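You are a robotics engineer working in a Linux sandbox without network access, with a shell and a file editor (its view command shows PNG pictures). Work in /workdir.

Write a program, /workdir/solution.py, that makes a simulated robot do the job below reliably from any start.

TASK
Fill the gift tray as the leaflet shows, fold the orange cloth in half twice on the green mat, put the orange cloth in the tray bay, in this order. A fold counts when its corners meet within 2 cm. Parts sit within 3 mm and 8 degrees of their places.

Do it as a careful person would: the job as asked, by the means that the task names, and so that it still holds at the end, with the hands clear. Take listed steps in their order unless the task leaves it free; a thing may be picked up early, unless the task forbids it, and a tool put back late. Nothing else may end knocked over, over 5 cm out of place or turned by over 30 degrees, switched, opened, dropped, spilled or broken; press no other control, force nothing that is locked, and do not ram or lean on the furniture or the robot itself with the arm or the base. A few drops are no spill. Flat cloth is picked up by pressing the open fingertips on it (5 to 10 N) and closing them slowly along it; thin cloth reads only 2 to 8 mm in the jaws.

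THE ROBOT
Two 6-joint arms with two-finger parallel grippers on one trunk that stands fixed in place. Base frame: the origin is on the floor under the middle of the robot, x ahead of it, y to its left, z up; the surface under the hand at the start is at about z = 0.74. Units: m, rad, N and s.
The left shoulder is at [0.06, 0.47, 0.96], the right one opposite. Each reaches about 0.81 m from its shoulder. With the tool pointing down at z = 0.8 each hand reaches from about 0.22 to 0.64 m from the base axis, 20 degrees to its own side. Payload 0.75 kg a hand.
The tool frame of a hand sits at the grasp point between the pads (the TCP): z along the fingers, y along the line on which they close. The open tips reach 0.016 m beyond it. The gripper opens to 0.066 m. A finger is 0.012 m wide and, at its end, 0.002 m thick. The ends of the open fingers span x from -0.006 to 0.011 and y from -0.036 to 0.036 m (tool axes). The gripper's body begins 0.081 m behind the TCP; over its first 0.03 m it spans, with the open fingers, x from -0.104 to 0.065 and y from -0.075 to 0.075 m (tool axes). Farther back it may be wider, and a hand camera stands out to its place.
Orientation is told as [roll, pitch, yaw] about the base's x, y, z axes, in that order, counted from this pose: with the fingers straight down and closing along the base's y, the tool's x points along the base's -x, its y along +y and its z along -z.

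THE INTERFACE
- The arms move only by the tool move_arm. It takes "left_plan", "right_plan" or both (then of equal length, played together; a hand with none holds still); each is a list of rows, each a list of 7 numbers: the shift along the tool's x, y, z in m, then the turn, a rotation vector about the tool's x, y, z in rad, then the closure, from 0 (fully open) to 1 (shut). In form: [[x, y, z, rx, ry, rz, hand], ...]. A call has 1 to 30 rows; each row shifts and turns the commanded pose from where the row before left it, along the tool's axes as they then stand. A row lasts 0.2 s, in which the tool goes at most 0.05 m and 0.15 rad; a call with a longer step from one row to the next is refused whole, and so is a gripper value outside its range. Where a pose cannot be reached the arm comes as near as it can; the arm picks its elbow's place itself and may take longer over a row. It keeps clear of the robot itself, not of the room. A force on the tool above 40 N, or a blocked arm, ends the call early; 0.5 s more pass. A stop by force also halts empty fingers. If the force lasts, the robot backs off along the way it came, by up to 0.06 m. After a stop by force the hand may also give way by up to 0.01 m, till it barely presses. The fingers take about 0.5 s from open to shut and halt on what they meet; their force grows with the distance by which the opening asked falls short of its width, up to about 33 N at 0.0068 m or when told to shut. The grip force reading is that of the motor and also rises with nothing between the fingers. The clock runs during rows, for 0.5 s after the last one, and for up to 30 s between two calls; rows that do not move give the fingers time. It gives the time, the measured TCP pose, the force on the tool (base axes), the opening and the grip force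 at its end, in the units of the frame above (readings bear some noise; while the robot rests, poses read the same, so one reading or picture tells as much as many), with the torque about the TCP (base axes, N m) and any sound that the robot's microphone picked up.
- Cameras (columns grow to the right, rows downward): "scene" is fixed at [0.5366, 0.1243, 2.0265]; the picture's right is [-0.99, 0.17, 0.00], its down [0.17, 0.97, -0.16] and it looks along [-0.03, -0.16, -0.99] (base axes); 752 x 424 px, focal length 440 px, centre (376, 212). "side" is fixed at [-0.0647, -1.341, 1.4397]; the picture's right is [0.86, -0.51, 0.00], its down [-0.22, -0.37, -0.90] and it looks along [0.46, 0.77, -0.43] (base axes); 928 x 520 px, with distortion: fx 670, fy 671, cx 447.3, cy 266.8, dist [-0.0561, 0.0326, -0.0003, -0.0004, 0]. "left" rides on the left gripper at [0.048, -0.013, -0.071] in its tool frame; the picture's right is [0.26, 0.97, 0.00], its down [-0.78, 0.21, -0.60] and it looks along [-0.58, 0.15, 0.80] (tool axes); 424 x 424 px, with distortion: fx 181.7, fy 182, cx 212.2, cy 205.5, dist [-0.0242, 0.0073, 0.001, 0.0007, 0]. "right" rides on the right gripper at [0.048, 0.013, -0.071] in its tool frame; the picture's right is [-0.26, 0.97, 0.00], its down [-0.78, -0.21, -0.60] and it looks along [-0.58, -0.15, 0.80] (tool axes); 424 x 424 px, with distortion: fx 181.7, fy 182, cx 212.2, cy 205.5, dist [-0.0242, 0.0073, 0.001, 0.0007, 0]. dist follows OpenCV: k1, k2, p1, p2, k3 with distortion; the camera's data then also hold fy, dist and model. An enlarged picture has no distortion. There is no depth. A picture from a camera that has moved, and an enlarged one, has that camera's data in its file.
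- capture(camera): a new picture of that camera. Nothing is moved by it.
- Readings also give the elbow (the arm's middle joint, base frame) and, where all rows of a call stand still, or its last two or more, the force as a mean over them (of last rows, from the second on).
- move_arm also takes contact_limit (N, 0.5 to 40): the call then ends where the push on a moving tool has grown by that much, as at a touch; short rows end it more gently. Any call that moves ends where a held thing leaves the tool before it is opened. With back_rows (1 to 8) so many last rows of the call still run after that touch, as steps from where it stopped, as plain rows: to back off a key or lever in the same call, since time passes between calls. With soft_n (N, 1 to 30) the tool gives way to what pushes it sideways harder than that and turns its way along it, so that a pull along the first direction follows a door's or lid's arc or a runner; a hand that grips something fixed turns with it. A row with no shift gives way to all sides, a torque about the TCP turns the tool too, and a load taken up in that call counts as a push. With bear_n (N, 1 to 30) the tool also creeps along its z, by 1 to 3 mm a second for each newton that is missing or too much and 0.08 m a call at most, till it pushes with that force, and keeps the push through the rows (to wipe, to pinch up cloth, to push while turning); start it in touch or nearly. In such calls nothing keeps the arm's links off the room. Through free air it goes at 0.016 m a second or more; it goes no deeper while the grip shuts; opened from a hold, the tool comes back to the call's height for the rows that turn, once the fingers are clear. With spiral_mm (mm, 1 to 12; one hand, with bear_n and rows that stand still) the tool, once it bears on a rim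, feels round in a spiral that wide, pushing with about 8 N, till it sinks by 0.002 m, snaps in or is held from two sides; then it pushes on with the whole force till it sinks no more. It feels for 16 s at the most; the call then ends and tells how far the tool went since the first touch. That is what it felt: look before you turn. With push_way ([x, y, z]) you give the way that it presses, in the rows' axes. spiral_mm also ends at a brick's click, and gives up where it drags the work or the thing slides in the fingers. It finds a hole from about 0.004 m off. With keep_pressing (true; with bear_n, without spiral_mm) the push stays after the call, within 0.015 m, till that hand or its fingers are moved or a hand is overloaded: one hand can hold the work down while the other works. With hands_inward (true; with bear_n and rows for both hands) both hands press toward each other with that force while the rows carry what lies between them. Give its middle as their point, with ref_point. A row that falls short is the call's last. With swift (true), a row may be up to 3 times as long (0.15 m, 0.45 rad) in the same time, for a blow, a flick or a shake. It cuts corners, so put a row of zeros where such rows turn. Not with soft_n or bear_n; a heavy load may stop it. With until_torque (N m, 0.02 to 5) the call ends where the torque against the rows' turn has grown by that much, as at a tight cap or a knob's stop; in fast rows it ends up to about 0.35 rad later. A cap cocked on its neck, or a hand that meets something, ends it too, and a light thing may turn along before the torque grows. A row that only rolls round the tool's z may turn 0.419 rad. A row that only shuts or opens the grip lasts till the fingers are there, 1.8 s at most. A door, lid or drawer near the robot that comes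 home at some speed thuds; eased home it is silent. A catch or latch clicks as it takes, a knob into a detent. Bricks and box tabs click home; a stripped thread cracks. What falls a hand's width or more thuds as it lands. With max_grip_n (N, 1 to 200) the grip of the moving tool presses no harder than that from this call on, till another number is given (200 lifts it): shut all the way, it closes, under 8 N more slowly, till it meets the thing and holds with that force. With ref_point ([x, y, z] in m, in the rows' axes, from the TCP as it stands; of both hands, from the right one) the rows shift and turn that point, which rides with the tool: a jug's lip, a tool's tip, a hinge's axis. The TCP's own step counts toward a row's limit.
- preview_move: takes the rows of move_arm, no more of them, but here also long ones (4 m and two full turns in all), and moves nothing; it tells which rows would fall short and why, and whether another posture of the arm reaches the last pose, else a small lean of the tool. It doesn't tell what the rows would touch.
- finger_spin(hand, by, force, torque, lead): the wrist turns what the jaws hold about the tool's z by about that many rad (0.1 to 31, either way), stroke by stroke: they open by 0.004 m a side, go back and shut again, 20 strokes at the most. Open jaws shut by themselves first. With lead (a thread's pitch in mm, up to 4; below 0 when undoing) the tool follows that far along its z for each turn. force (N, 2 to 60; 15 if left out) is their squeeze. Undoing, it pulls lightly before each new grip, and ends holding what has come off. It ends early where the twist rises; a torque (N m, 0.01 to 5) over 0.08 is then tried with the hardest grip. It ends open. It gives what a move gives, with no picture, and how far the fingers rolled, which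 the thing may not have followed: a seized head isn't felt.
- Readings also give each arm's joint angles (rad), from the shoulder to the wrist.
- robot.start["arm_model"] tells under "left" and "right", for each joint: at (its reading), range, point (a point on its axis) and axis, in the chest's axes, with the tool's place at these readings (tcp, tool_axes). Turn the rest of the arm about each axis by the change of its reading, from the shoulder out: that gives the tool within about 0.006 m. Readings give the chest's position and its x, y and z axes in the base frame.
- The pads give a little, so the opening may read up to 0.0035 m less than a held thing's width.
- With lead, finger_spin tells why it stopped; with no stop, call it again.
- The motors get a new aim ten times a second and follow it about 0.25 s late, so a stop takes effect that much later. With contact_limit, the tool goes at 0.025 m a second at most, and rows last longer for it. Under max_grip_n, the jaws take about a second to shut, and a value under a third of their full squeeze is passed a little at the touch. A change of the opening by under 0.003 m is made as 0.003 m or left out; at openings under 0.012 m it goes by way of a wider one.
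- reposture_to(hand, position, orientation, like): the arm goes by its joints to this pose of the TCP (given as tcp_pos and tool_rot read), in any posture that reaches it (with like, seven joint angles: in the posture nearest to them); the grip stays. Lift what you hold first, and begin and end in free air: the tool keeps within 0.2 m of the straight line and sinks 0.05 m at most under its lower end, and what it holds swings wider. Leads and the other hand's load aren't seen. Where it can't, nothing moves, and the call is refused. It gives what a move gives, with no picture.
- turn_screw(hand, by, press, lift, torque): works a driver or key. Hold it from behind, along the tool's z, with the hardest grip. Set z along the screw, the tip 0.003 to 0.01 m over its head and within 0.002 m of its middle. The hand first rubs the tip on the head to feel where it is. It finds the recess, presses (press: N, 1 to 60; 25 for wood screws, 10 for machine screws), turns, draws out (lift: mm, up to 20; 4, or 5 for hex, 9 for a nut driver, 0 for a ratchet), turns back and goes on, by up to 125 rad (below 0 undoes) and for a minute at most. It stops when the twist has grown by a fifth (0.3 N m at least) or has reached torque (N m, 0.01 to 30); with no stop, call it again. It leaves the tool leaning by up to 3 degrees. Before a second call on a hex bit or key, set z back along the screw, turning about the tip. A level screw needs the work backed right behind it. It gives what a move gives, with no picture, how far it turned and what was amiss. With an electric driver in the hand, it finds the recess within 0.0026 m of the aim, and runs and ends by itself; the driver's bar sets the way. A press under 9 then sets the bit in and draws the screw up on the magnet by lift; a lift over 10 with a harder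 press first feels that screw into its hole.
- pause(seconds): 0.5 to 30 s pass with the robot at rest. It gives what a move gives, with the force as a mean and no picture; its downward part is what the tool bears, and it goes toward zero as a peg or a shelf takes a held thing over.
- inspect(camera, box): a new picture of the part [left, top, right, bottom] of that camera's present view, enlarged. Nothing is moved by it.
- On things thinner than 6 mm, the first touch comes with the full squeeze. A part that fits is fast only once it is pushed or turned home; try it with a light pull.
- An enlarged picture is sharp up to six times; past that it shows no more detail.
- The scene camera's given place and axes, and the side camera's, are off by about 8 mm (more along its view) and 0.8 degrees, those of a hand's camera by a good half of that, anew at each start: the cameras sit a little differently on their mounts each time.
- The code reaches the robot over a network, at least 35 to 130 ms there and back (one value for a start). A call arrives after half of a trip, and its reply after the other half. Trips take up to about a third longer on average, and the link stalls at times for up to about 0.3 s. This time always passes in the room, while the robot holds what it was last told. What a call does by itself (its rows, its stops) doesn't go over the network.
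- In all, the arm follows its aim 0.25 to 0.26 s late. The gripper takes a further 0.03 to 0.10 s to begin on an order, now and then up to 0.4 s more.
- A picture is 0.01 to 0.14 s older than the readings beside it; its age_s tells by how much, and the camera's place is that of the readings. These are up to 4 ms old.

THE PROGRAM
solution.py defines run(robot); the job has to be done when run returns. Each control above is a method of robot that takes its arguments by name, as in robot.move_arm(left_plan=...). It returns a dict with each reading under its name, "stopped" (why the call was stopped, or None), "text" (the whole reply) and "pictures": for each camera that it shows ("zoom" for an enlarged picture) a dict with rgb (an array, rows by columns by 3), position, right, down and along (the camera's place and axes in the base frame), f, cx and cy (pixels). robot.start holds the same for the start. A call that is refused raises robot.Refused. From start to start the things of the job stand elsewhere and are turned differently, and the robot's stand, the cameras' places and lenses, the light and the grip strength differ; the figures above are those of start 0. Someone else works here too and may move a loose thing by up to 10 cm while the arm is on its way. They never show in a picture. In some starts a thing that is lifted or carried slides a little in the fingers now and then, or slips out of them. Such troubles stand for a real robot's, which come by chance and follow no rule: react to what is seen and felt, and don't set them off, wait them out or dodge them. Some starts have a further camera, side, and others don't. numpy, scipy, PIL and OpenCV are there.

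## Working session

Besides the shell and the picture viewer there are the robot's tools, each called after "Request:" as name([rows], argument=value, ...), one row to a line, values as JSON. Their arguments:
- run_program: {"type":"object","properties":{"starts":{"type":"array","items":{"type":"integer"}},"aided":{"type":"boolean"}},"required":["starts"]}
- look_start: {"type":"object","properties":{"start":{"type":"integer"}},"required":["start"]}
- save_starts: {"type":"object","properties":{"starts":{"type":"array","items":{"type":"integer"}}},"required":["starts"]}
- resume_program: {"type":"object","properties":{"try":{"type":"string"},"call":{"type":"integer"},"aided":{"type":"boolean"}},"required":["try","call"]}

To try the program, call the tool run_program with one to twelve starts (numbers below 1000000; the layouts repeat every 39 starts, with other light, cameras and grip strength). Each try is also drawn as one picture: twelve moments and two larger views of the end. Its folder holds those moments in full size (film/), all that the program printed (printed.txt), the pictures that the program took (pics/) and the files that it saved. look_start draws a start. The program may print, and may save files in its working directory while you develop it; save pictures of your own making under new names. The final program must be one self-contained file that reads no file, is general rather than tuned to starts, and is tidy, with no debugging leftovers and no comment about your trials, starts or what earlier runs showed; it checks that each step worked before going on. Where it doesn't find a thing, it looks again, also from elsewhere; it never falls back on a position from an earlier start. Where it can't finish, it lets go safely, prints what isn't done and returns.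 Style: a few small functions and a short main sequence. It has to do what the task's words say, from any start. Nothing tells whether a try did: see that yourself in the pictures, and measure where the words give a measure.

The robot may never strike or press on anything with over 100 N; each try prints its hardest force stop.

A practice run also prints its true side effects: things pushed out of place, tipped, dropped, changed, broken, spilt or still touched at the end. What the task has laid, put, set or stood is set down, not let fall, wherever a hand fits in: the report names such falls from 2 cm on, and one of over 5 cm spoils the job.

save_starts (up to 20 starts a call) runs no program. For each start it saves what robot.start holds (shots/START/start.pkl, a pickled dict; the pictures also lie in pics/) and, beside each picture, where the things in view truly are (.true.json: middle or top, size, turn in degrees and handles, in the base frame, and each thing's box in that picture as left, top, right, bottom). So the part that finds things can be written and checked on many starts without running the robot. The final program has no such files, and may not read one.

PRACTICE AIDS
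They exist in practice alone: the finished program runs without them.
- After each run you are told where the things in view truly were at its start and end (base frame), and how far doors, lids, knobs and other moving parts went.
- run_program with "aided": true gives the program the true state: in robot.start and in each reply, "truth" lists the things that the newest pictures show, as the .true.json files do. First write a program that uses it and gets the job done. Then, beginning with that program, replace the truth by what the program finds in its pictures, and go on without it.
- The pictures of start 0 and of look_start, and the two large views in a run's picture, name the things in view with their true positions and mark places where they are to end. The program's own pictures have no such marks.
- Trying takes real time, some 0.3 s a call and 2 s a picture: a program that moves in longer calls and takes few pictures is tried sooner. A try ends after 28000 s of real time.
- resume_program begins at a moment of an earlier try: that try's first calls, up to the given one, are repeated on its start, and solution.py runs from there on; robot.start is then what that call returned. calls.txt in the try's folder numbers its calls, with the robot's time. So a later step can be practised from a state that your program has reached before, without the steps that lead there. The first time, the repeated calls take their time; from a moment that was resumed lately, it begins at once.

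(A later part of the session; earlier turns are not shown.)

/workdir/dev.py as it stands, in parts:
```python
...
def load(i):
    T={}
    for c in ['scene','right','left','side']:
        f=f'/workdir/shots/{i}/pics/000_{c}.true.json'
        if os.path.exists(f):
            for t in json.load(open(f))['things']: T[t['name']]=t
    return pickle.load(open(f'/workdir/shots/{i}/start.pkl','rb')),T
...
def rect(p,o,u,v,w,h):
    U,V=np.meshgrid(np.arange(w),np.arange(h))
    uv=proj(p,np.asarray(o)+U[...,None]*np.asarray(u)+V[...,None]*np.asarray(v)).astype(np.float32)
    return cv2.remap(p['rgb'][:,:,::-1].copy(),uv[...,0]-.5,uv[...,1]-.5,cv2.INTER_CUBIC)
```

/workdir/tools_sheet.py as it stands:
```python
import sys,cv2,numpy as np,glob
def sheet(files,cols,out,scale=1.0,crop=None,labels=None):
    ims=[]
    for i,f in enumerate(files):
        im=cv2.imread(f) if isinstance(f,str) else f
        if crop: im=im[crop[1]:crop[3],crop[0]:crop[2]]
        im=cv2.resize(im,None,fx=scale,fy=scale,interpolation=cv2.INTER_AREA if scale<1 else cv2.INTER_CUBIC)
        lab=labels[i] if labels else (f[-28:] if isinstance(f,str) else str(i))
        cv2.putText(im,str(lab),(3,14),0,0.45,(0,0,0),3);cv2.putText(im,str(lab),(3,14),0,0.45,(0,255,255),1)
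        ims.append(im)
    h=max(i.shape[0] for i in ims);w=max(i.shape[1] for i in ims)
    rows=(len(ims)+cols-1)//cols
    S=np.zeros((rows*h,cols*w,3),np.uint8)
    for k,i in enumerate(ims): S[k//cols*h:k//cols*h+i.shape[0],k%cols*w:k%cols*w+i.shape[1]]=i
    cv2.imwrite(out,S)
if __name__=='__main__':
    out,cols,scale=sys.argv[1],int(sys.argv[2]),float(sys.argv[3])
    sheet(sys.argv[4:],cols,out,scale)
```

```bash
cd /workdir; for f in x2.py x8.py x18.py x20.py x27.py x28.py x29.py mk.sh dev.py sp.py; do echo "#### $f"; cat $f; done
```

```text
#### x2.py
def together(paths,closure=None,**kw):
    return play({a:a.rows(p,a.closure if closure is None else closure) for a,p in paths.items()},**kw)
def both_go(goals,closure=None,step=.03,**kw):
    n=max(len(between(a.true(),g,step)) for a,g in goals.items())
    return together({a:between(a.true(),g,step,count=n) for a,g in goals.items()},closure,**kw)
TIP=pose((.0035,0,TIPS))
def tip_pose(p,yaw,tilt=0,roll=0):
    return tool_pose(p,yaw,tilt,roll)@inv(TIP)
def tip(a): return (a.true()@TIP)[:3,3]
def leaned(a,p,yaw,least=0,roll=0):
    for t in np.arange(least,45*DEG,DEG):
        T=tip_pose(p,yaw,t,roll)
        if a.stretch(T)<.58: break
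    else: print('UNREACHABLE',a.side,np.round(p,2))
    return T
def pinch(x,G,opening=.066,f=7,n=12,cal=True,dwell=3):
    g0=1-opening/JAWS
    both_go({a:shifted(g,UP*.06) for a,g in G.items()},g0)
    for a in G: cal and x.calib(a,quiet=True)
    both_go({a:shifted(g,UP*.012) for a,g in G.items()},step=.015)
    both_go({a:shifted(g,UP*.002) for a,g in G.items()},step=.004)
    play({a:a.still([g0]*4+[*np.repeat(g0+np.arange(1,7)*.05,dwell)]) for a in G},bear_n=f)
    play({a:a.still([*np.linspace(g0+.3,1,n)[1:],1]) for a in G},bear_n=f)
    for a in G: x.show(a,'shut',G[a])
def park(x): both_go({x.l:tool_pose([.25,.45,1.0],-30*DEG),x.r:tool_pose([.25,-.45,1.0],30*DEG)},step=.04)
def prep(x):
    c=x.C.mean(0)
    both_go({x.l:tool_pose(c+[-.1,.17,.2],-30*DEG),x.r:tool_pose([.33,-.3,.95],10*DEG)});x.calib(x.l,quiet=True);x.calib(x.r,quiet=True)
def fold1(x,f=6,opening=.066,inset=.028,ymid=.03,xe=.46,way=-1,roll=15*DEG):
    l,r=x.l,x.r;C=x.truth('start');u=unit(C[2]-C[1]);v=np.cross(UP,u);yaw=np.arctan2(u[1],u[0]);sg={l:1,r:-1}
    G={l:leaned(l,(C[0]+C[3])/2-v*inset,yaw-90*DEG,5*DEG),r:leaned(r,(C[1]+C[2])/2+v*inset,yaw+90*DEG,5*DEG)}
    pinch(x,G,opening,f);x.truth('shut');r.look([106,106,318,318]);l.look([106,106,318,318])
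    if min(l.opening,r.opening)<.0005: return False
    both_go({a:shifted(a.true(),UP*.08) for a in G},step=.02)
    half=.17-inset-.002
    def at(a,px,h,ro=0): return leaned(a,[px,ymid+sg[a]*half,TABLE+h],-sg[a]*90*DEG,10*DEG,-ro*sg[a])
    both_go({a:at(a,xe-way*.02,.17) for a in G},step=.02);x.truth('hung');x.zoom('side',[xe,ymid,.78],.17)
    both_go({a:at(a,xe+way*.075,.075,way*roll/2) for a in G},step=.015);x.zoom('side',[xe,ymid,.74],.17)
    both_go({a:at(a,xe+way*.155,.008,way*roll) for a in G},step=.015);x.zoom('side',[xe-.08,ymid,.74],.17)
    for a in G: x.show(a,'laid',at(a,xe+way*.155,.008,way*roll))
    play({a:a.still([.85,.7]) for a in G})
    both_go({a:at(a,xe+way*.19,.012,way*roll) for a in G},step=.01)
    both_go({a:at(a,xe+way*.18,.1,0) for a in G});park(x)
    C=x.truth('folded');c=[xe+way*.07,ymid,.74];x.zoom('scene',c,.19);x.zoom('side',c,.17)
    print('gaps',((C[0]-C[3])*1e3).round(),((C[1]-C[2])*1e3).round())
    return True
#### x8.py
def ws(G): return ' '.join('%.1f'%(a.opening*1e3) for a in G)
def down(x,G,g0):
    both_go({a:shifted(g,UP*.012) for a,g in G.items()},g0,step=.015)
    both_go({a:shifted(g,UP*.002) for a,g in G.items()},step=.004)
def close(G,g,n,**kw):
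    play({a:a.still(np.linspace(a.closure,g,n+1)[1:]) for a in G},**kw)
def axes(C):
    u=unit(C[2]-C[1]+C[3]-C[0]);return u,np.cross(UP,u),np.arctan2(u[1],u[0])
def toward(a,p,yaw,lean=None,least=0,lim=.58):
    """tip at p, closing axis by yaw, leaning toward `lean` (heading) just enough to reach"""
    p=np.array(p,float)
    if lean is None: lean=np.arctan2(*(p-a.shoulder)[1::-1])
    for t in np.arange(least,55*DEG,DEG):
        R=pose(rotvec=-t*np.array([-np.sin(lean),np.cos(lean),0]))
        T=pose(p)@R@tool_pose((0,0,0),yaw)@inv(TIP)
        if a.stretch(T)<lim: break
    return T
def ridge_pinch(x,off=0.,inset=.028,f=5):
    l,r=x.l,x.r;C=x.truth('start');u,v,yaw=axes(C)
    G={l:leaned(l,(C[2]+C[3])/2-u*inset+v*off,yaw),r:leaned(r,(C[0]+C[1])/2+u*inset+v*off,yaw)}
    both_go({a:shifted(g,UP*.09) for a,g in G.items()},0)
    for a in G: x.calib(a,quiet=True)
    down(x,G,0)
    close(G,0,4,bear_n=f);x.truth('pressed');x.zoom('side',C.mean(0),.17)
    close(G,.3,6,bear_n=f);r.look([106,106,318,318])
    close(G,1,12,bear_n=f)
    for a in G: x.show(a,'shut',G[a])
    C=x.truth('shut');r.look([106,106,318,318]);x.zoom('side',C.mean(0),.17)
    print('lengths near',[round(1e3*abs((C[i]-tip(r))@v)) for i in (0,1)],'far',[round(1e3*abs((C[i]-tip(l))@v)) for i in (3,2)])
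    return G,yaw
def hang_lay(x,yaw,turn,centre,half,way=-1,H=.17,L=.155):
    """spine direction goes from yaw to turn; left hand at +spine end"""
    l,r=x.l,x.r;sg={l:1,r:-1};G=[l,r]
    both_go({a:shifted(a.true(),UP*.08) for a in G},step=.02)
    c0=(tip(l)+tip(r))/2
    def at(a,c,ang,h,half=half):
        d=np.array([np.cos(ang),np.sin(ang),0]);return toward(a,np.r_[c[:2],TABLE+h]+sg[a]*half*d,ang)
    n=way*np.array([np.sin(turn),-np.cos(turn),0]);centre=np.r_[centre,0]
    start=centre-n*.02
    both_go({a:at(a,c0,yaw,H+.01) for a in G},step=.02)
    k=max(3,int(abs(turn-yaw)/.1))
    together({a:[at(a,c0+(start-c0)*t,yaw+(turn-yaw)*t,H+.01) for t in np.linspace(0,1,k+1)[1:]] for a in G})
    both_go({a:at(a,start,turn,H) for a in G})
    x.truth('hung');x.zoom('side',np.r_[centre[:2],.78],.17);print('held',ws(G))
    both_go({a:at(a,centre+n*.075,turn,.075) for a in G},step=.015);x.zoom('side',np.r_[centre[:2],.74],.17)
    both_go({a:at(a,centre+n*L,turn,.008) for a in G},step=.015)
    for a in G: x.show(a,'laid',at(a,centre+n*L,turn,.008))
    play({a:a.still([.85,.7]) for a in G})
    both_go({a:at(a,centre+n*(L+.035),turn,.012) for a in G},step=.01)
    both_go({a:at(a,centre+n*(L+.025),turn,.1) for a in G});park(x)
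    C=x.truth('folded');c=np.r_[(centre+n*.07)[:2],.74];x.zoom('scene',c,.19);x.zoom('side',c,.17)
    return C
#### x18.py
def tuck(x,G,w0,w1,f=4,n=6):
    g0,g1=1-w0/JAWS,1-w1/JAWS
    both_go({a:shifted(g,UP*.05) for a,g in G.items()},g0)
    down(x,G,g0);close(G,g0,3,bear_n=f);close(G,g1,n,bear_n=f)
    for a in G: pass
    both_go({a:shifted(G[a],UP*.012) for a in G},step=.005)
    close(G,min(g1,.55),2);both_go({a:shifted(G[a],UP*.09) for a in G})
def see(x,tag,r=.18,parked=True):
    parked and park(x);C=x.truth(tag);c=C.mean(0)
    if 'fold' in tag: c=np.array([t for t in x.robot.capture(camera='scene')['truth'] if t['name']=='orange cloth'][0]['centre'])
    x.zoom('scene',c,r);x.zoom('side',c,r*.85)
def light(x,G,w0=.04,h=.003):
    g0=1-w0/JAWS
    both_go({a:shifted(g,UP*.09) for a,g in G.items()},g0)
    for a in G: x.calib(a,[x.mat,x.tray],quiet=True)
    both_go({a:shifted(g,UP*(h+.012)) for a,g in G.items()},step=.015)
    both_go({a:shifted(g,UP*h) for a,g in G.items()},step=.004)
    close(G,1,8)
    for a in G: x.show(a,'light',G[a])
def hang(x,turn,centre,half,way,H=.18,L=.165,least=0,tag=''):
    l,r=x.l,x.r;sg={l:1,r:-1};G=[l,r]
    both_go({a:shifted(a.true(),UP*.08) for a in G},step=.02)
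    c0=(tip(l)+tip(r))/2;d=tip(l)-tip(r);yaw=np.arctan2(d[1],d[0]);half=half or np.linalg.norm(d)/2
    def at(a,c,ang,h):
        d=np.array([np.cos(ang),np.sin(ang),0]);p=np.r_[c[:2],TABLE+h]+sg[a]*half*d
        if least: return leaned(a,p,ang+(np.pi if a is l else 0),least)
        return toward(a,p,ang-(np.pi if a is l else 0))
    n=way*np.array([np.sin(turn),-np.cos(turn),0]);centre=np.r_[centre,0]
    start=centre-n*.105
    both_go({a:at(a,c0,yaw,H+.01) for a in G},step=.02)
    k=max(3,int(abs(turn-yaw)/.09))
    together({a:[at(a,c0+(start-c0)*t,yaw+(turn-yaw)*t,H+.01) for t in np.linspace(0,1,k+1)[1:]] for a in G})
    both_go({a:at(a,start,turn,H) for a in G})
    x.truth('hung');x.zoom('side',np.r_[start[:2],.78],.17);print('held',ws(G));x.cp('hung')
    both_go({a:at(a,start+n*.095,turn,.08) for a in G},step=.015)
    both_go({a:at(a,start+n*(L+.02),turn,.008) for a in G},step=.015)
    for a in G: x.show(a,'laid',at(a,start+n*(L+.02),turn,.008))
    x.zoom('side',np.r_[centre[:2],.74],.17)
    play({a:a.still([.85,.7]) for a in G})
    both_go({a:at(a,start+n*(L+.02),turn,.1) for a in G})
def pressed(x,G,w0=.046,f=3,cal=True):
    g0=1-w0/JAWS
    both_go({a:shifted(g,UP*.09) for a,g in G.items()},g0)
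    for a in G: cal and x.calib(a,[x.mat,x.tray],quiet=True)
    down(x,G,g0);close(G,g0,3,bear_n=f);close(G,1,8,bear_n=f)
    if max(a.opening for a in G)>.006: close(G,1,4,bear_n=f)
    for a in G: pass
    return min(a.opening for a in G)>.0007
class Pair:
    def __init__(s,x,half=None,least=0):
        s.x=x;l,r=x.l,x.r;s.sg={l:1,r:-1};d=tip(l)-tip(r);s.c=(tip(l)+tip(r))/2;s.ang=np.arctan2(d[1],d[0]);s.half=half or np.linalg.norm(d[:2])/2;s.least=least;s.h=s.c[2]-TABLE;s.roll=0
    def at(s,a,c,ang,h,roll):
        d=np.array([np.cos(ang),np.sin(ang),0]);p=np.r_[c[:2],TABLE+h]+s.sg[a]*s.half*d;yaw=ang-np.pi*(s.sg[a]>0)
        R=pose(rotvec=d*roll)@tool_pose((0,0,0),yaw,s.least);lean=np.arctan2(*(p-a.shoulder)[1::-1])
        for t in np.arange(0,55*DEG,DEG):
            T=pose(p)@pose(rotvec=-t*np.array([-np.sin(lean),np.cos(lean),0]))@R@inv(TIP)
            if a.stretch(T)<.58: break
        return T
    def go(s,*ways,step=.015):
        P={a:[] for a in s.sg}
        for c,ang,h,roll in ways:
            k=int(max(np.hypot(np.linalg.norm(c[:2]-s.c[:2]),h-s.h)/step,abs(ang-s.ang)/.09,abs(roll-s.roll)/.09))+1
            for t in np.linspace(0,1,k+1)[1:]:
                for a in P: P[a].append(s.at(a,s.c[:2]+(c[:2]-s.c[:2])*t,s.ang+(ang-s.ang)*t,s.h+(h-s.h)*t,s.roll+(roll-s.roll)*t))
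            s.c,s.ang,s.h,s.roll=c,ang,h,roll
        together(P)
def gaps(C,n,pairs):
    d=np.cross(UP,n);return ' '.join('(%d,%d,%d)'%tuple(np.round(np.array([(C[i]-C[j])@n,(C[i]-C[j])@d,(C[i]-C[j])[2]])*1e3)) for i,j in pairs)
def crease1(x,w1=.015):
    l,r=x.l,x.r;C=x.truth('start');u,v,yaw=axes(C);c=C.mean(0);c[2]=TABLE
    g=leaned(l,c+v*.025,yaw-90*DEG);l.go(shifted(g,UP*.09));x.calib(l,quiet=True)
    tuck(x,{l:g},.05,w1);C=x.truth('tucked');C[:,2]=TABLE
    G={l:leaned(l,(C[0]+C[3])/2-v*.018,yaw-90*DEG),r:leaned(r,(C[1]+C[2])/2+v*.018,yaw+90*DEG)}
    return pressed(x,G)
#### x20.py
def topcal(x):
    F=Fit(x.b,x.top.first,x.top,[x.cloth,x.mat,x.tray],[x.tray]);F.keep()
def topmap(x,c,r=.24):
    cam=x.top.pose(x.b);c=np.r_[c[:2],TABLE]
    v=x.top.look(box_round(x.top.first,cam,c+r*Oblong.CORNERS));n=int(r*1000)
    gx,gy=np.meshgrid(np.arange(-n,n),np.arange(-n,n),indexing='ij');P=c+np.stack([gx,gy,0*gx+4],-1)*MM
    rgb=v.colours(v.project(carry(inv(cam@inv(x.top.first.stated)@v.stated),P)))
    m=(rgb[...,0]>1.15*rgb[...,1]+5).astype(np.uint8);m=cv2.morphologyEx(cv2.morphologyEx(m,cv2.MORPH_CLOSE,np.ones((5,5))),cv2.MORPH_OPEN,np.ones((5,5)))
    k,lab,st,_=cv2.connectedComponentsWithStats(m);m=lab==1+st[1:,4].argmax()
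    P=P[m];P[:,2]=TABLE
    return P
def extent(P,m,v):
    d=P-m;t=(d@v)[abs(d@np.cross(UP,v))<.008];return m+v*np.percentile(t,99.7),m+v*np.percentile(t,.3)
LAY=[(0,.158),(.06,.125),(.135,.07),(.195,.02),(.215,.006)]
def lay(P,s0,n,turn,way=LAY,roll=0,step=.012):
    P.go(*[(s0+n*s,turn,h,roll*min(1,s/.15)) for s,h in way],step=step)
def fold_1(x,mode,roll=0):
    l,r=x.l,x.r;topcal(x);C=x.truth('start');u,v,yaw=axes(C);c=C.mean(0);c[2]=TABLE
    g=leaned(l,c+v*.02,yaw-90*DEG);l.go(shifted(g,UP*.09));x.calib(l,quiet=True)
    tuck(x,{l:g},.05,.008);park(x);C=x.truth('tucked');C[:,2]=TABLE
    A,B=extent(topmap(x,c),C.mean(0),v);print('crease',np.linalg.norm(A-B).round(3))
    G={l:leaned(l,A-v*.022,yaw-90*DEG),r:leaned(r,B+v*.022,yaw+90*DEG)}
    if mode=='light': light(x,G,.042,.001)
    else: pressed(x,G,.042,2)
    if min(a.opening for a in G)<.0007: return False
    P=Pair(x);ins=(A-tip(l))@v+(tip(r)-B)@v;print('half',P.half,(.34-ins)/2);P.half=(.34-ins)/2+.001
    turn=15*DEG;n=-np.array([np.sin(turn),-np.cos(turn),0]);s0=np.array([.445,.05,0])-n*.125
    P.go((P.c,P.ang,.19,0),(s0,turn,.19,0),step=.025);C=x.truth('hung');print(ws(P.sg));x.zoom('side',s0+UP*.8,.17)
    lay(P,s0,n,turn,roll=roll);close(P.sg,.7,2);both_go({a:shifted(a.true(),UP*.08+n*.02) for a in P.sg});see(x,'fold1');print('FOLD1',gaps(x.C,n,((0,3),(1,2))),ws(P.sg));x.cp('fold1')
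    return True
def strip(x):
    C=x.C;A,B=(C[0]+C[3])/2,(C[1]+C[2])/2;u=A-B;u[2]=0;u=unit(u);v=np.cross(UP,u);m=(A+B)/2;m[2]=TABLE
    S,E=extent(topmap(x,m+v*.07),m,v);print('strip',np.linalg.norm(S-E).round(3))
    return S,E,u,v,np.arctan2(u[1],u[0])
def fold_2(x,mode,roll=0):
    l,r=x.l,x.r;S,E,u,v,yaw=strip(x)
    if 'tuck' in mode:
        tuck(x,{l:leaned(l,S*.4+E*.6,yaw-90*DEG,10*DEG)},.05,.01);see(x,'tuck2 fold');S,E,u,v,yaw=strip(x)
    G={l:leaned(l,S-v*.022,yaw-90*DEG,28*DEG),r:leaned(r,E+v*.022,yaw+90*DEG,28*DEG)}
    if 'light' in mode: light(x,G,.044,.001)
    else: pressed(x,G,.044 if 'tuck' in mode else .05,3)
    x.zoom('side',(S+E)/2,.14)
    if min(a.opening for a in G)<.0007: return False
    P=Pair(x,least=28*DEG);P.half+=.003;turn=90*DEG;n=np.array([1.,0,0]);s0=np.array([.31,.04,0])
    P.go((P.c,P.ang,.19,0),(s0,turn,.19,0),step=.025);C=x.truth('hung');print(ws(P.sg));x.zoom('side',s0+UP*.8,.14);x.cp('hung2')
    lay(P,s0,n,turn,roll=roll);close(P.sg,.7,2);both_go({a:shifted(a.true(),UP*.08+n*.02) for a in P.sg});see(x,'fold2',.13)
    print('FOLD2',gaps(x.C,n,((0,3),(1,2),(0,1),(3,2))),'max',round(1e3*max(np.linalg.norm(a-b) for a in x.C for b in x.C)));x.cp('fold2')
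#### x27.py
XS,YS=.45,.02
LAY2=[(0,.158),(.05,.125),(.115,.07),(.17,.02),(.19,.006)]
def grip2(x):
    l,r=x.l,x.r;topcal(x);C=x.truth();u,v,yaw=axes(C);c=C.mean(0);c[2]=TABLE
    g=leaned(l,c+v*.02,yaw-90*DEG);l.go(shifted(g,UP*.09));x.calib(l,quiet=True)
    tuck(x,{l:g},.05,.008);park(x);C=x.truth();C[:,2]=TABLE
    A,B=extent(topmap(x,c),C.mean(0),v)
    G={l:leaned(l,A-v*.022,yaw-90*DEG),r:leaned(r,B+v*.022,yaw+90*DEG)}
    pressed(x,G,.042,2);x.v['ins']=(A-tip(l))@v+(tip(r)-B)@v;x.cp('pinched')
def hang2(x,taut=-.003,way=LAY2,skew=0):
    P=Pair(x);P.half=(.34-x.v['ins'])/2+taut
    turn=90*DEG;n=np.array([1.,0,0]);s0=np.array([XS,YS,0])-n*way[-1][0]
    P.go((P.c,P.ang,.06,0),(P.c*.5+s0*.5,P.ang,.19,0),(s0,turn,.19,0),step=.025)
    lay(P,s0,n,turn,way);edges(x,'   laid');x.v['ends']=[tip(x.l),tip(x.r)];x.v['sw']=(0,0,.006,0)
def fin_pose(x,an,dr,h,ld):
    A,B=(np.r_[p[:2],TABLE] for p in x.v['ends']);O=(A+B)/2;R=np.linalg.norm(A-B)/2;rr=np.sqrt((R+dr)**2-(h-.008)**2)
    return toward(x.r,O+rr*np.array([-np.sin(an),-np.cos(an),0])+UP*h,90*DEG-an-ld)
def sw4(x,*ways,tag=True):
    a=x.r;path=[]
    for w in ways:
        w=np.array([w[0]*DEG,w[1]*MM,w[2]*MM,w[3]*DEG]);s=np.array(x.v['sw'])
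        k=int(max(np.linalg.norm((w-s)[:3]*(.145,1,1))/.011,abs(w[0]+w[3]-s[0]-s[3])/.09))+1
        path+=[fin_pose(x,*(s+(w-s)*t)) for t in np.linspace(0,1,k+1)[1:]]
        x.v['sw']=tuple(w)
    a.play(a.rows(path,1))
    if a.reply['stopped']: print(a.reply['stopped'][:100])
    if tag: rep(x,str(ways[-1]))
def rep(x,tag,a=None):
    C=x.truth();d=(C-C[3])*1e3
    print(tag,'bottom %d,%d'%tuple(C[3,:2]*1e3),' '.join('(%d,%d,%d)'%(*d[i].round(),) for i in (0,1,2)),'max',round(1e3*max(np.linalg.norm(a-b) for a in C for b in C)))
#### x28.py
def hang3(x,xs=.47,ys=.15,taut=-.003,way=LAY2):
    P=Pair(x);P.half=(.34-x.v['ins'])/2+taut
    turn=90*DEG;n=np.array([1.,0,0]);s0=np.array([xs,ys,0])-n*way[-1][0]
    P.go((P.c,P.ang,.06,0),(P.c*.5+s0*.5,P.ang,.19,0),(s0,turn,.19,0),step=.025)
    lay(P,s0,n,turn,way);edges(x,'   laid');x.v['ends']=[tip(x.l),tip(x.r)]
    G=[x.l,x.r];close(G,.7,2);both_go({a:shifted(a.true(),UP*.08) for a in G})
    x.r.go(tool_pose([.55,-.3,1.05],60*DEG),step=.04);pairs(x,'released');x.cp('released')
def repinch(x,w0=.036,h=.007,dx=0,pic=True):
    B=np.r_[x.v['ends'][1][:2],TABLE];pic and x.zoom('side',B+[-.03,0,0],.05)
    light(x,{x.l:leaned(x.l,B+[dx,0,0],-90*DEG,15*DEG)},w0,h);pairs(x,'repinched');pic and x.zoom('side',B+[-.03,0,0],.05);x.cp('repinched')
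def sail(x,*ways):
    B=np.r_[x.v['ends'][1][:2],0]
    for w in ways:
        lpath(x,[B+np.array(w)*MM]);pairs(x,str(w));x.zoom('side',B+[-.08,.06,.78],.13)
def pairs(x,tag):
    C=x.truth();f=lambda v:'(%d,%d,%d)'%tuple((v*1e3).round())
    print(tag,'L',f(tip(x.l)-UP*TABLE),'right pair',f((C[1]+C[2])/2-UP*TABLE),f(C[1]-C[2]),'left pair',f((C[0]+C[3])/2-UP*TABLE),f(C[0]-C[3]),ws([x.l,x.r]))
def lpath(x,ways,yaw=-90*DEG,least=15*DEG):
    a=x.l;p=tip(a);path=[]
    for q in ways:
        q=np.array(q,float)+UP*TABLE
        path+=[leaned(a,p+(q-p)*t,yaw,least) for t in np.linspace(0,1,int(np.linalg.norm(q-p)/.012)+2)[1:]];p=q
    a.play(a.rows(path,a.closure))
def peek(x,a,P,r):
    v=View(x.robot.start['pictures'][a.side]);a.look(box_round(v,a.pose(x.b),np.array(P)+r*np.array([(1,1,-.5),(1,-1,-.5),(-1,1,-.5),(-1,-1,-.5),(0,0,1)])))
def low_finger(p,w,roll,yaw=0,tilt=0):
    return tool_pose(p,yaw,tilt,roll)@inv(pose((.0035,-w/2,TIPS)))
def scoop(x,w=.066,roll=52*DEG,entry=.042,ex=.024,ey=.022,h=.003,rise=.01,pic=True):
    r=x.r;C=x.truth();c=(C[1]+C[2])/2;c[2]=TABLE+h;g=1-w/JAWS
    at=lambda dx,dy,dz=0,w=w:low_finger(c+[dx,dy,dz],w,roll)
    r.go(at(entry,-.08,.06),g,step=.04);x.calib(r,[x.mat,x.tray],quiet=True)
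    r.go(at(entry,-.065,.012),step=.015);r.go(at(entry,-.055),step=.005);pic and r.look([86,86,338,338])
    r.go(at(entry,ey-.005),step=.008);pairs(x,'under');pic and r.look([86,86,338,338]);r.go(at(ex,ey-.005),step=.008);pairs(x,'slid')
    ts=np.linspace(0,1,11)[1:];r.play(r.rows([at(ex,ey-.005+.005*t,rise*t,w*(1-t)) for t in ts]+[at(ex,ey,rise,0)]*2,np.r_[1-w*(1-ts)/JAWS,1,1]));pairs(x,'shut');x.show(r,'shut',at(ex,ey,rise,0));pic and r.look([106,106,318,318]);x.cp('scooped')
def glide(goals,step=.015,turn=.09):
    """tips go straight, turning evenly"""
    S={a:a.true()@TIP for a in goals};E={a:g@TIP for a,g in goals.items()}
    rv={a:Rotation.from_matrix(E[a][:3,:3]@S[a][:3,:3].T).as_rotvec() for a in goals}
    n=int(max(max(np.linalg.norm((E[a]-S[a])[:3,3])/step,np.linalg.norm(rv[a])/turn) for a in goals))+1
    def at(a,t):
        T=pose(rotvec=rv[a]*t)@S[a];T[:3,3]=S[a][:3,3]+(E[a]-S[a])[:3,3]*t;return T@inv(TIP)
    s=together({a:[at(a,t) for t in np.linspace(0,1,n+1)[1:]] for a in goals})
    if s: print('STOPPED',s[:150])
def two(x,c,h,half,lean=35*DEG,roll=0,ang=90*DEG):
    d=np.array([np.cos(ang),np.sin(ang),0]);c=np.r_[c[:2],TABLE+h]
    return {a:pose(c+s*half*d)@pose(rotvec=d*roll)@tool_pose((0,0,0),ang-np.pi*(s>0),lean)@inv(TIP) for a,s in((x.l,1),(x.r,-1))}
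def hoist(x,pic=True):
    l,r=x.l,x.r;half=np.linalg.norm(tip(l)-tip(r))/2;x.v['half']=half;print('span',round(2e3*half))
    c=np.array([.40,.05,0]);G=two(x,(tip(l)+tip(r))/2+[0,.02,0],.17,half,ang=45*DEG)
    G[l]=pose(G[l][:3,3])@G[l]*0+tip_pose((G[l]@TIP)[:3,3]+UP*.02,-90*DEG,25*DEG);G[r]=shifted(G[r],-UP*.02)
    glide(G);pairs(x,'half up');pic and x.zoom('side',c+UP*.85,.17)
    glide(two(x,c,.36,half));pairs(x,'hung');pic and x.zoom('side',c+UP*.92,.2);pic and l.look();x.cp('hung2')
def four(x,tag):
    C=x.truth();d=(C-C[3])*1e3
    print(tag,'C3 %d,%d,%d'%tuple((C[3]-UP*TABLE)*1e3),' '.join('C%d(%d,%d,%d)'%(i,*d[i].round()) for i in (0,1,2)),'max',round(1e3*max(np.linalg.norm(a-b) for a in C for b in C)))
def js(x): return ' '.join(str(np.round(a.q[3:]/DEG).astype(int)) for a in (x.l,x.r))
def slay(x,x0=.46,yc=0,roll=20,grow=.005,knee=(.185,.165),end=.034,pic=True):
    l,r=x.l,x.r;half=x.v['half']+grow;G=[l,r]
    def to(*ws):
        for s,h,ro,dy in ws: glide(two(x,[x0-s,yc+dy],h,half,roll=ro*DEG),step=.012)
    to((-.02,.33,0,0),(.0,.29,0,0),(.11,.24,0,0),(*knee,0,0));four(x,'knee');pic and x.zoom('side',[x0-.08,yc,.8],.14);x.cp('knee')
    C=x.C;b=(C[0]+C[3])/2;ear=(C[1]+C[2])/2-tip(r);dy=b[1]-(yc-half+ear[1]);s=x0-b[0];print('ear',(ear*1e3).round(),'s,dy',round(s*1e3),round(dy*1e3),js(x))
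    to((s+.10,.125,roll/3,dy/2),(s+.055,.07,roll*2/3,dy),(s+end,.014,roll,dy));four(x,'laid');print(js(x),[round(a.stretch(a.true()),2) for a in G]);pic and x.zoom('side',[x0-.08,yc,.76],.12);x.cp('laid2')
    close(G,.75,2);both_go({a:shifted(a.true(),UP*.06+[.01,0,0]) for a in G});both_go({l:tool_pose([.3,.35,1],-60*DEG),r:tool_pose([.28,-.4,1.0],60*DEG)},step=.04);four(x,'FOLD2');x.zoom('side',[x0-.09,yc,.75],.11);x.zoom('scene',[x0-.09,yc,.74],.12);x.cp('fold2')
def take_loop(x,inside=.04,w=.054,h=-.002,pic=True,c0=(.38,0,0)):
    r=x.r;P=topmap(x,np.array(c0),.15);y0,y1=np.percentile(P[:,1],[2,98]);py=(y0+y1)/2;xe=np.percentile(P[abs(P[:,1]-py)<.01,0],.3);print('loop',round(xe,3),round(py,3),round(y1-y0,3))
    at=lambda w,z:leaned(r,[xe+inside-w/2,py,TABLE+z],90*DEG)
    r.go(at(w,.1),1-w/JAWS,step=.04);x.calib(r,[x.mat,x.tray],quiet=True);r.go(at(w,.015),step=.015);r.go(at(w,h),step=.004);four(x,'pinned');pic and x.zoom('side',[xe+.05,py-.05,.75],.09)
    ws_=np.linspace(w,0,13)[1:];r.play(r.rows([at(k,h) for k in ws_]+[at(0,h)]*2,np.r_[1-ws_/JAWS,1,1]));four(x,'shut');x.show(r,'shut',at(0,h));pic and x.zoom('side',[xe+.05,py-.05,.75],.09);x.cp('loop held')
def to_bay(x,pic=True,drag=.02):
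    r=x.r;p=tip(r)*(1,1,0);C=x.truth();L=C[:,0].mean()-p[0];print('L',round(L,3));bay=np.r_[x.b['tray'][:2]+(BAY_X,0),0]
    path_to(r,[p+[.01,0,.05],p+[.05,0,L],p+[L*.7,0,L+.04],p+[L*.7,0,L+.11]],90*DEG);four(x,'hung');pic and x.zoom('side',tip(r)-UP*.06,.1)
    e=bay+[.07,0,FLOOR]
    path_to(r,[e+[0,0,L+.11]],90*DEG,.025);path_to(r,[e+[drag,0,L+.01],e+[drag-.02,0,L-.02],e+[-L*.55,0,L*.5],e+[-L*.9,0,.02],e+[-L,0,.008]],90*DEG);four(x,'laid');pic and x.zoom('side',bay+UP*.76,.12)
    close([r],.6,2);r.go(shifted(r.true(),UP*.1));r.go(tool_pose([.3,-.1,1.05],60*DEG));four(x,'BAY');x.zoom('side',bay+UP*.76,.12);print('centre off',((x.C.mean(0)-bay)*1e3).round())
#### x29.py
def rp(p,roll,pitch,yaw=0):
    return pose(p)@pose(rotvec=(roll*DEG,0,0))@pose(rotvec=(0,-pitch*DEG,0))@tool_pose((0,0,0),yaw*DEG)@inv(TIP)
def repinch2(x,w0=.036,h=.007,pic=False):
    l=x.l;B=np.r_[x.v['ends'][1][:2],TABLE]
    glide({l:rp(B+[0,.1,.1],-10,0,0)},.04);glide({l:rp(B+UP*.09,-20,0,90)},.04)
    light(x,{l:rp(B,-20,0,90)},w0,h);pairs(x,'repinched');x.v['depth']=tip(l)[0]-(x.C[1,0]+x.C[2,0])/2
    glide({l:rp(B+[-.025,.01,.08],-20,0,90)},.012);pairs(x,'sail');x.cp('sail')
def flipy(x,ex=.024,top=(-.135,.155),pic=True,xl=.42,**kw):
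    l,r=x.l,x.r;span=x.v['depth']-ex+.008;print('span',round(span,3),'now',np.linalg.norm(tip(l)-tip(r)).round(3))
    def to(y,h,rr,rl=-45,pr=30,yl=0,xl=xl,dh=0):
        glide({l:rp([xl,y,TABLE+h+dh],rl,0,yl),r:rp([xl-np.sqrt(span**2-dh**2),y,TABLE+h],rr,pr)},.012)
    y0=tip(r)[1]
    to(y0-.015,.065,28,-35,-3,65,dh=.04)
    to((y0+top[0])/2,.12,8,-42,8,30,dh=.02);to(*top,-2,-45,22);four(x,'top');print(js(x),[round(a.stretch(a.true()),2) for a in(l,r)]);pic and x.zoom('side',[xl-.06,top[0]+.07,.8],.13);x.cp('top')
    finish_flip(x,ex,pic=pic,**kw)
def finish_flip(x,ex=.024,end=(.036,.02),roll=-20,pic=True):
    l,r=x.l,x.r;span=x.v['depth']-ex+.008
    def to(y,h,rr,xl): glide({l:rp([xl,y,TABLE+h],-42,0,0),r:rp([xl-span,y,TABLE+h],rr,30)},.012)
    def aim():
        C=x.truth();b=(C[0]+C[3])/2;ear=(C[1]+C[2])/2-tip(r);return b[0]-ear[0]+span,b[1]
    xl,ye=aim();to(ye-.14,.145,0,xl);to(ye-.09,.11,roll*.6,xl);four(x,'low');xl,ye=aim()
    to(ye-end[0]-.015,.06,roll,xl);to(ye-end[0],end[1],roll,xl);four(x,'laid');print(js(x),[round(a.stretch(a.true()),2) for a in(l,r)]);pic and r.look();x.cp('laid2')
    close([l,r],.75,2);both_go({a:shifted(a.true(),UP*.06+[0,.02,0]) for a in(l,r)});glide({l:rp([.3,.35,1],0,0,-30)},.04);glide({r:rp([.28,-.4,1.0],0,0,30)},.04);four(x,'FOLD2');x.zoom('side',[xl-.06,ye-.08,.75],.11);x.cp('fold2')
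def loop_y(x,inside=.035,w=.05,h=-.002,pic=True,c0=(.39,-.03,0),t=.5):
    r=x.r;P=topmap(x,np.array(c0),.15);x0,x1=np.percentile(P[:,0],[2,98]);px=x0+(x1-x0)*t;ye=np.percentile(P[abs(P[:,0]-px)<.01,1],.3);print('loop',round(px,3),round(ye,3),round(x1-x0,3))
    at=lambda w,z:rp([px,ye+inside-w/2,TABLE+z],0,10)
    r.go(at(w,.1),1-w/JAWS,step=.04);x.calib(r,[x.mat,x.tray],quiet=True);r.go(at(w,.015),step=.015);r.go(at(w,h),step=.004);four(x,'pinned')
    ws_=np.linspace(w,0,13)[1:];r.play(r.rows([at(k,h) for k in ws_]+[at(0,h)]*2,np.r_[1-ws_/JAWS,1,1]));four(x,'shut');x.show(r,'shut',at(0,h));pic and r.look();x.cp('loop held')
def drag(x,H=.05,D=.07):
    r=x.r;p=tip(r)*(1,1,0)+UP*TABLE
    glide({r:rp(p+[0,.005,H],0,10)},.012);four(x,'lifted');glide({r:rp(p+[0,-D+.02,H],0,10)},.012);four(x,'dragged');x.zoom('side',p+[0,0,.02],.11);glide({r:rp(p+[0,-D,.006],0,10)},.012);four(x,'down')
    close([r],.6,2);r.go(shifted(r.true(),UP*.1));glide({r:rp([.28,-.4,1.0],0,0,30)},.04);four(x,'END');x.zoom('side',p+[0,0,.01],.11)

_rows=Arm.rows
def rows_checked(a,path,closures):
    q=a.q;low=9
    for T in path: q=a.solve(T,q);low=min(low,q[4])
    if low<15*DEG or abs(q[[3,5]]).max()>165*DEG: print('WRIST',a.side,round(low/DEG),np.round(q/DEG))
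    return _rows(a,path,closures)
Arm.rows=rows_checked
#### mk.sh
#!/bin/bash
# usage: [CP=runs/NNN_startS/cp_N.pkl] ./mk.sh files...
cat src/a_geom.py src/b_arm.py xbase.py "$@" > solution.py
[ -n "$CP" ] && python3 -c "import zlib,base64;print('CP=',repr(base64.b64encode(zlib.compress(open('$CP','rb').read()))))" >> solution.py
python3 -m py_compile solution.py
#### dev.py
import json,pickle,numpy as np,cv2,glob,os
from tools_sheet import sheet
def load(i):
    T={}
    for c in ['scene','right','left','side']:
        f=f'/workdir/shots/{i}/pics/000_{c}.true.json'
        if os.path.exists(f):
            for t in json.load(open(f))['things']: T[t['name']]=t
    return pickle.load(open(f'/workdir/shots/{i}/start.pkl','rb')),T
def pic(f):
    p=json.load(open(f.replace('.png','.json')))
    for k in ['position','right','down','along','dist']:
        if k in p: p[k]=np.array(p[k],float)
    p['rgb']=cv2.imread(f)[:,:,::-1].copy()
    return p
def proj(p,P):
    d=np.asarray(P,float)-p['position']
    z=d@p['along'];x=(d@p['right'])/z;y=(d@p['down'])/z
    if 'dist' in p:
        k1,k2,p1,p2,k3=p['dist'];r=x*x+y*y;g=1+r*(k1+r*(k2+r*k3))
        x,y=x*g+2*p1*x*y+p2*(r+2*x*x),y*g+p1*(r+2*y*y)+2*p2*x*y
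    return np.stack([p['cx']+p['f']*x,p['cy']+p.get('fy',p['f'])*y],-1)
def rect(p,o,u,v,w,h):
    U,V=np.meshgrid(np.arange(w),np.arange(h))
    uv=proj(p,np.asarray(o)+U[...,None]*np.asarray(u)+V[...,None]*np.asarray(v)).astype(np.float32)
    return cv2.remap(p['rgb'][:,:,::-1].copy(),uv[...,0]-.5,uv[...,1]-.5,cv2.INTER_CUBIC)
#### sp.py
import sys
from tools_sheet import *
run=sys.argv[1];h=int(sys.argv[2]);cols=int(sys.argv[3]);pat=sys.argv[4];sel=sys.argv[5] if len(sys.argv)>5 else ':'
if run=='-': run=sorted(glob.glob('runs/*'))[-1][5:8]
fs=[]
for d in sorted(glob.glob(f'runs/{run}*')):
    z=sorted(f for p in pat.split('+') for f in glob.glob(d+f'/pics/*{p}.png')+glob.glob(d+f'/{p}*.png'))
    fs+=[z[i] for i in eval(sel) if -len(z)<=i<len(z)] if ',' in sel else eval('z[%s]'%sel)
ims=[]
for f in fs:
    i=cv2.imread(f);k=min(h/i.shape[0],1.45*h/i.shape[1]);ims.append(cv2.resize(i,None,fx=k,fy=k,interpolation=cv2.INTER_AREA))
sheet(ims,cols,'tmp/a.png',1,labels=[f[14:].replace('/pics','').replace('.png','') for f in fs]);print(len(fs))
```

View /workdir/start0/pics/000_scene.png

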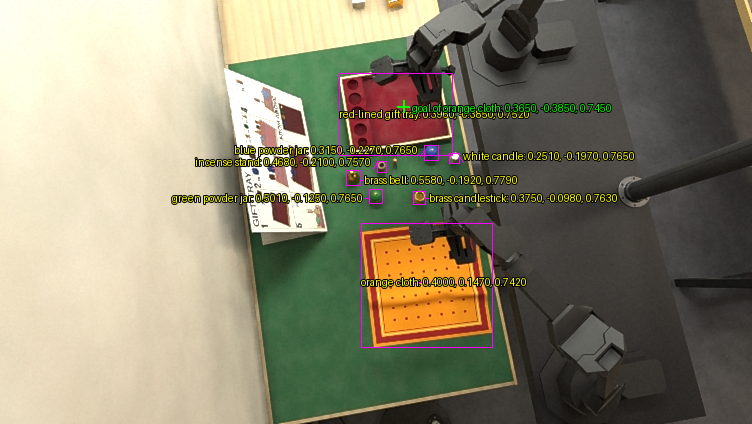

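```bash
cd /workdir; cat > tmp/q.py <<'E'
import sys;sys.path.insert(0,'.')
from dev import *
s,T=load(0)
for k,t in T.items(): print(k,{a:b for a,b in t.items() if a not in('name','box')})
for i in range(39):
    s,T=load(i)
    L=[t for k,t in T.items() if 'leaf' in k][0]
    P=[t['centre'] for k,t in T.items() if any(w in k for w in('jar','bell','incense','candle'))]
    P=np.array(P)
    print(i,T['red-lined gift tray']['centre'][:2],L.get('centre'),L.get('size'),L.get('turn_deg',L.get('turn')),'parts x',P[:,0].min(),P[P[:,0].argmax(),:2],np.round(s['left_tcp_pos'],2),np.round(s['right_tcp_pos'],2))
E
python3 tmp/q.py | cut -c1-330
```

```text
incense stand {'centre': [0.468, -0.21, 0.757], 'size': [0.026, 0.026, 0.034], 'yaw': -124.0, 'tilt': 0, 'foot_top_z': [0.74, 0.774]}
blue powder jar {'centre': [0.315, -0.227, 0.765], 'size': [0.036, 0.036, 0.051], 'yaw': -81.0, 'tilt': 0, 'foot_top_z': [0.74, 0.791]}
brass bell {'centre': [0.558, -0.192, 0.779], 'size': [0.042, 0.042, 0.079], 'yaw': -79.0, 'tilt': 0, 'foot_top_z': [0.74, 0.819]}
green powder jar {'centre': [0.501, -0.125, 0.765], 'size': [0.036, 0.036, 0.051], 'yaw': -156.0, 'tilt': 0, 'foot_top_z': [0.74, 0.791]}
brass candlestick {'centre': [0.375, -0.098, 0.763], 'size': [0.032, 0.032, 0.046], 'yaw': -52.0, 'tilt': 0, 'foot_top_z': [0.74, 0.786]}
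white candle {'centre': [0.251, -0.197, 0.765], 'size': [0.02, 0.02, 0.051], 'yaw': 13.0, 'tilt': 0, 'foot_top_z': [0.74, 0.791]}
stubby incense stick {'centre': [0.426, -0.217, 0.758], 'size': [0.012, 0.012, 0.036], 'yaw': 46.0, 'tilt': 0, 'foot_top_z': [0.74, 0.776]}
orange cloth {'centre': [0.4, 0.147, 0.742], 'corners': [[0.578, 0.303, 0.74], [0.238, 0.32, 0.74], [0.222, -0.01, 0.74], [0.561, -0.027, 0.74]], 'top_z': 0.757, 'own_corners': [[0.238, 0.32, 0.74], [0.222, -0.01, 0.74], [0.561, -0.027, 0.74], [0.578, 0.303, 0.74]], 'lies_open': 1.0}
green mat {'top': [0.547, -0.08, 0.74], 'size': [1.08, 0.68], 'yaw': -90.0}
tray bay {'top': [0.365, -0.385, 0.745], 'size': [0.232, 0.232], 'yaw': -90.0}
red-lined gift tray {'centre': [0.396, -0.385, 0.752], 'size': [0.244, 0.306, 0.024], 'yaw': -90.0, 'tilt': 0, 'foot_top_z': [0.74, 0.764]}Traceback (most recent call last):
  File "/workdir/tmp/q.py", line 7, in <module>
    L=[t for k,t in T.items() if 'leaf' in k][0]
      ~~~~~~~~~~~~~~~~~~~~~~~~~~~~~~~~~~~~~~~^^^
IndexError: list index out of range
```

```bash
cd /workdir; cat > tmp/q.py <<'E'
import sys;sys.path.insert(0,'.')
from dev import *
names=set();ims=[]
for i in range(39):
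    s,T=load(i);names|=set(T)
    P=np.array([t['centre'] for k,t in T.items() if any(w in k for w in('jar','bell','incense','candle'))])
    tr=T['red-lined gift tray']['centre']
    print(i,tr[:2],'x',P[:,0].min(),P[P[:,0].argmax(),:2],np.round(s['left_tcp_pos'],2),np.round(s['right_tcp_pos'],2))
    if i%2==0:
        p=s['pictures']['scene']
        ims.append(rect(p,[tr[0]+.5,tr[1]+.55,.74],[0,-.003,0],[-.003,0,0],270,240))
print(names)
sheet(ims,5,'tmp/a.png',1)
E
python3 tmp/q.py | cut -c1-600
```

```text
0 [0.396, -0.385] x 0.251 [ 0.558 -0.192] [0.35 0.05 1.01] [ 0.36 -0.3   1.08]
1 [0.396, -0.285] x 0.26 [ 0.579 -0.018] [0.34 0.1  1.01] [ 0.26 -0.12  1.07]
2 [0.396, -0.435] x 0.256 [ 0.601 -0.203] [ 0.29 -0.01  0.95] [ 0.34 -0.32  1.08]
3 [0.396, -0.385] x 0.265 [ 0.62  -0.163] [0.35 0.03 1.  ] [ 0.42 -0.33  1.01]
4 [0.396, -0.285] x 0.321 [ 0.59  -0.137] [0.34 0.08 1.02] [ 0.31 -0.17  1.06]
5 [0.396, -0.385] x 0.299 [ 0.617 -0.125] [0.29 0.04 1.07] [ 0.37 -0.34  1.01]
6 [0.396, -0.285] x 0.306 [ 0.591 -0.039] [0.33 0.12 0.99] [ 0.31 -0.18  1.07]
7 [0.396, -0.385] x 0.314 [ 0.633 -0.212] [0.35 0.04 1.03] [ 0.33 -0.25  1.04]
8 [0.396, -0.385] x 0.305 [ 0.596 -0.095] [0.35 0.05 1.01] [ 0.38 -0.33  1.  ]
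9 [0.396, -0.285] x 0.259 [ 0.58  -0.033] [0.33 0.13 1.02] [ 0.39 -0.15  0.98]
10 [0.396, -0.385] x 0.341 [ 0.627 -0.197] [0.28 0.05 1.05] [ 0.37 -0.36  1.02]
11 [0.396, -0.385] x 0.3 [ 0.62  -0.087] [0.35 0.03 0.99] [ 0.42 -0.38  1.03]
12 [0.396, -0.385] x 0.274 [ 0.626 -0.204] [0.35 0.05 0.97] [ 0.43 -0.33  0.99]
13 [0.396, -0.385] x 0.277 [ 0.58  -0.113] [0.35 0.03 1.03] [ 0.41 -0.32  1.08]
14 [0.396, -0.385] x 0.364 [ 0.618 -0.113] [0.34 0.07 0.98] [ 0.39 -0.36  0.99]
15 [0.446, -0.435] x 0.29 [ 0.647 -0.26 ] [0.29 0.02 1.06] [ 0.42 -0.41  1.08]
16 [0.396, -0.285] x 0.238 [ 0.547 -0.015] [0.33 0.11 0.98] [ 0.36 -0.21  1.04]
17 [0.396, -0.285] x 0.285 [ 0.582 -0.05 ] [0.33 0.12 1.01] [ 0.33 -0.13  1.04]
18 [0.396, -0.385] x 0.391 [ 0.646 -0.222] [0.35 0.05 1.01] [ 0.37 -0.33  1.04]
19 [0.396, -0.385] x 0.342 [ 0.588 -0.286] [0.35 0.01 0.98] [ 0.46 -0.34  1.01]
20 [0.396, -0.485] x 0.3 [ 0.585 -0.22 ] [ 0.29 -0.    0.95] [ 0.31 -0.32  1.05]
21 [0.396, -0.435] x 0.254 [ 0.586 -0.159] [ 0.29 -0.    1.03] [ 0.36 -0.4   1.07]
22 [0.396, -0.385] x 0.281 [ 0.566 -0.187] [0.35 0.05 1.  ] [ 0.46 -0.37  0.99]
23 [0.396, -0.285] x 0.243 [ 0.603 -0.204] [0.33 0.14 1.  ] [ 0.37 -0.19  1.01]
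24 [0.396, -0.385] x 0.247 [ 0.62  -0.145] [0.28 0.05 1.06] [ 0.41 -0.28  1.02]
25 [0.396, -0.385] x 0.289 [ 0.535 -0.096] [0.29 0.04 1.07] [ 0.41 -0.34  0.98]
26 [0.446, -0.435] x 0.311 [ 0.668 -0.196] [0.29 0.03 1.05] [ 0.4  -0.44  1.06]
27 [0.446, -0.485] x 0.395 [ 0.668 -0.36 ] [ 0.29 -0.02  0.98] [ 0.32 -0.32  1.03]
28 [0.396, -0.385] x 0.276 [ 0.586 -0.109] [0.35 0.06 0.98] [ 0.35 -0.36  0.99]
29 [0.396, -0.385] x 0.352 [ 0.599 -0.182] [0.35 0.05 0.99] [ 0.42 -0.34  0.98]
30 [0.396, -0.485] x 0.279 [ 0.605 -0.418] [ 0.28 -0.05  0.95] [ 0.39 -0.44  0.99]
31 [0.396, -0.385] x 0.275 [ 0.569 -0.222] [0.29 0.01 1.06] [ 0.36 -0.37  1.07]
32 [0.396, -0.285] x 0.37 [ 0.611 -0.1  ] [0.33 0.13 0.99] [ 0.36 -0.21  1.04]
33 [0.396, -0.285] x 0.286 [ 0.582 -0.117] [0.34 0.1  1.05] [ 0.41 -0.25  1.04]
34 [0.396, -0.385] x 0.267 [ 0.609 -0.19 ] [0.28 0.05 1.06] [ 0.37 -0.31  1.08]
35 [0.396, -0.385] x 0.274 [ 0.597 -0.267] [0.35 0.03 1.03] [ 0.34 -0.3   1.01]
36 [0.396, -0.385] x 0.284 [ 0.586 -0.135] [0.35 0.04 1.01] [ 0.4  -0.38  1.  ]
37 [0.396, -0.385] x 0.271 [ 0.612 -0.227] [0.29 0.01 1.08] [ 0.36 -0.35  0.98]
38 [0.396, -0.385] x 0.339 [ 0.598 -0.296] [0.29 0.02 1.07] [ 0.43 -0.42  1.03]
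{'red-lined gift tray', 'incense stand', 'white candle', 'brass bell', 'green mat', 'blue powder jar', 'tray bay', 'orange cloth', 'leaflet', 'green powder jar', 'brass candlestick', 'stubby incense stick'}
```

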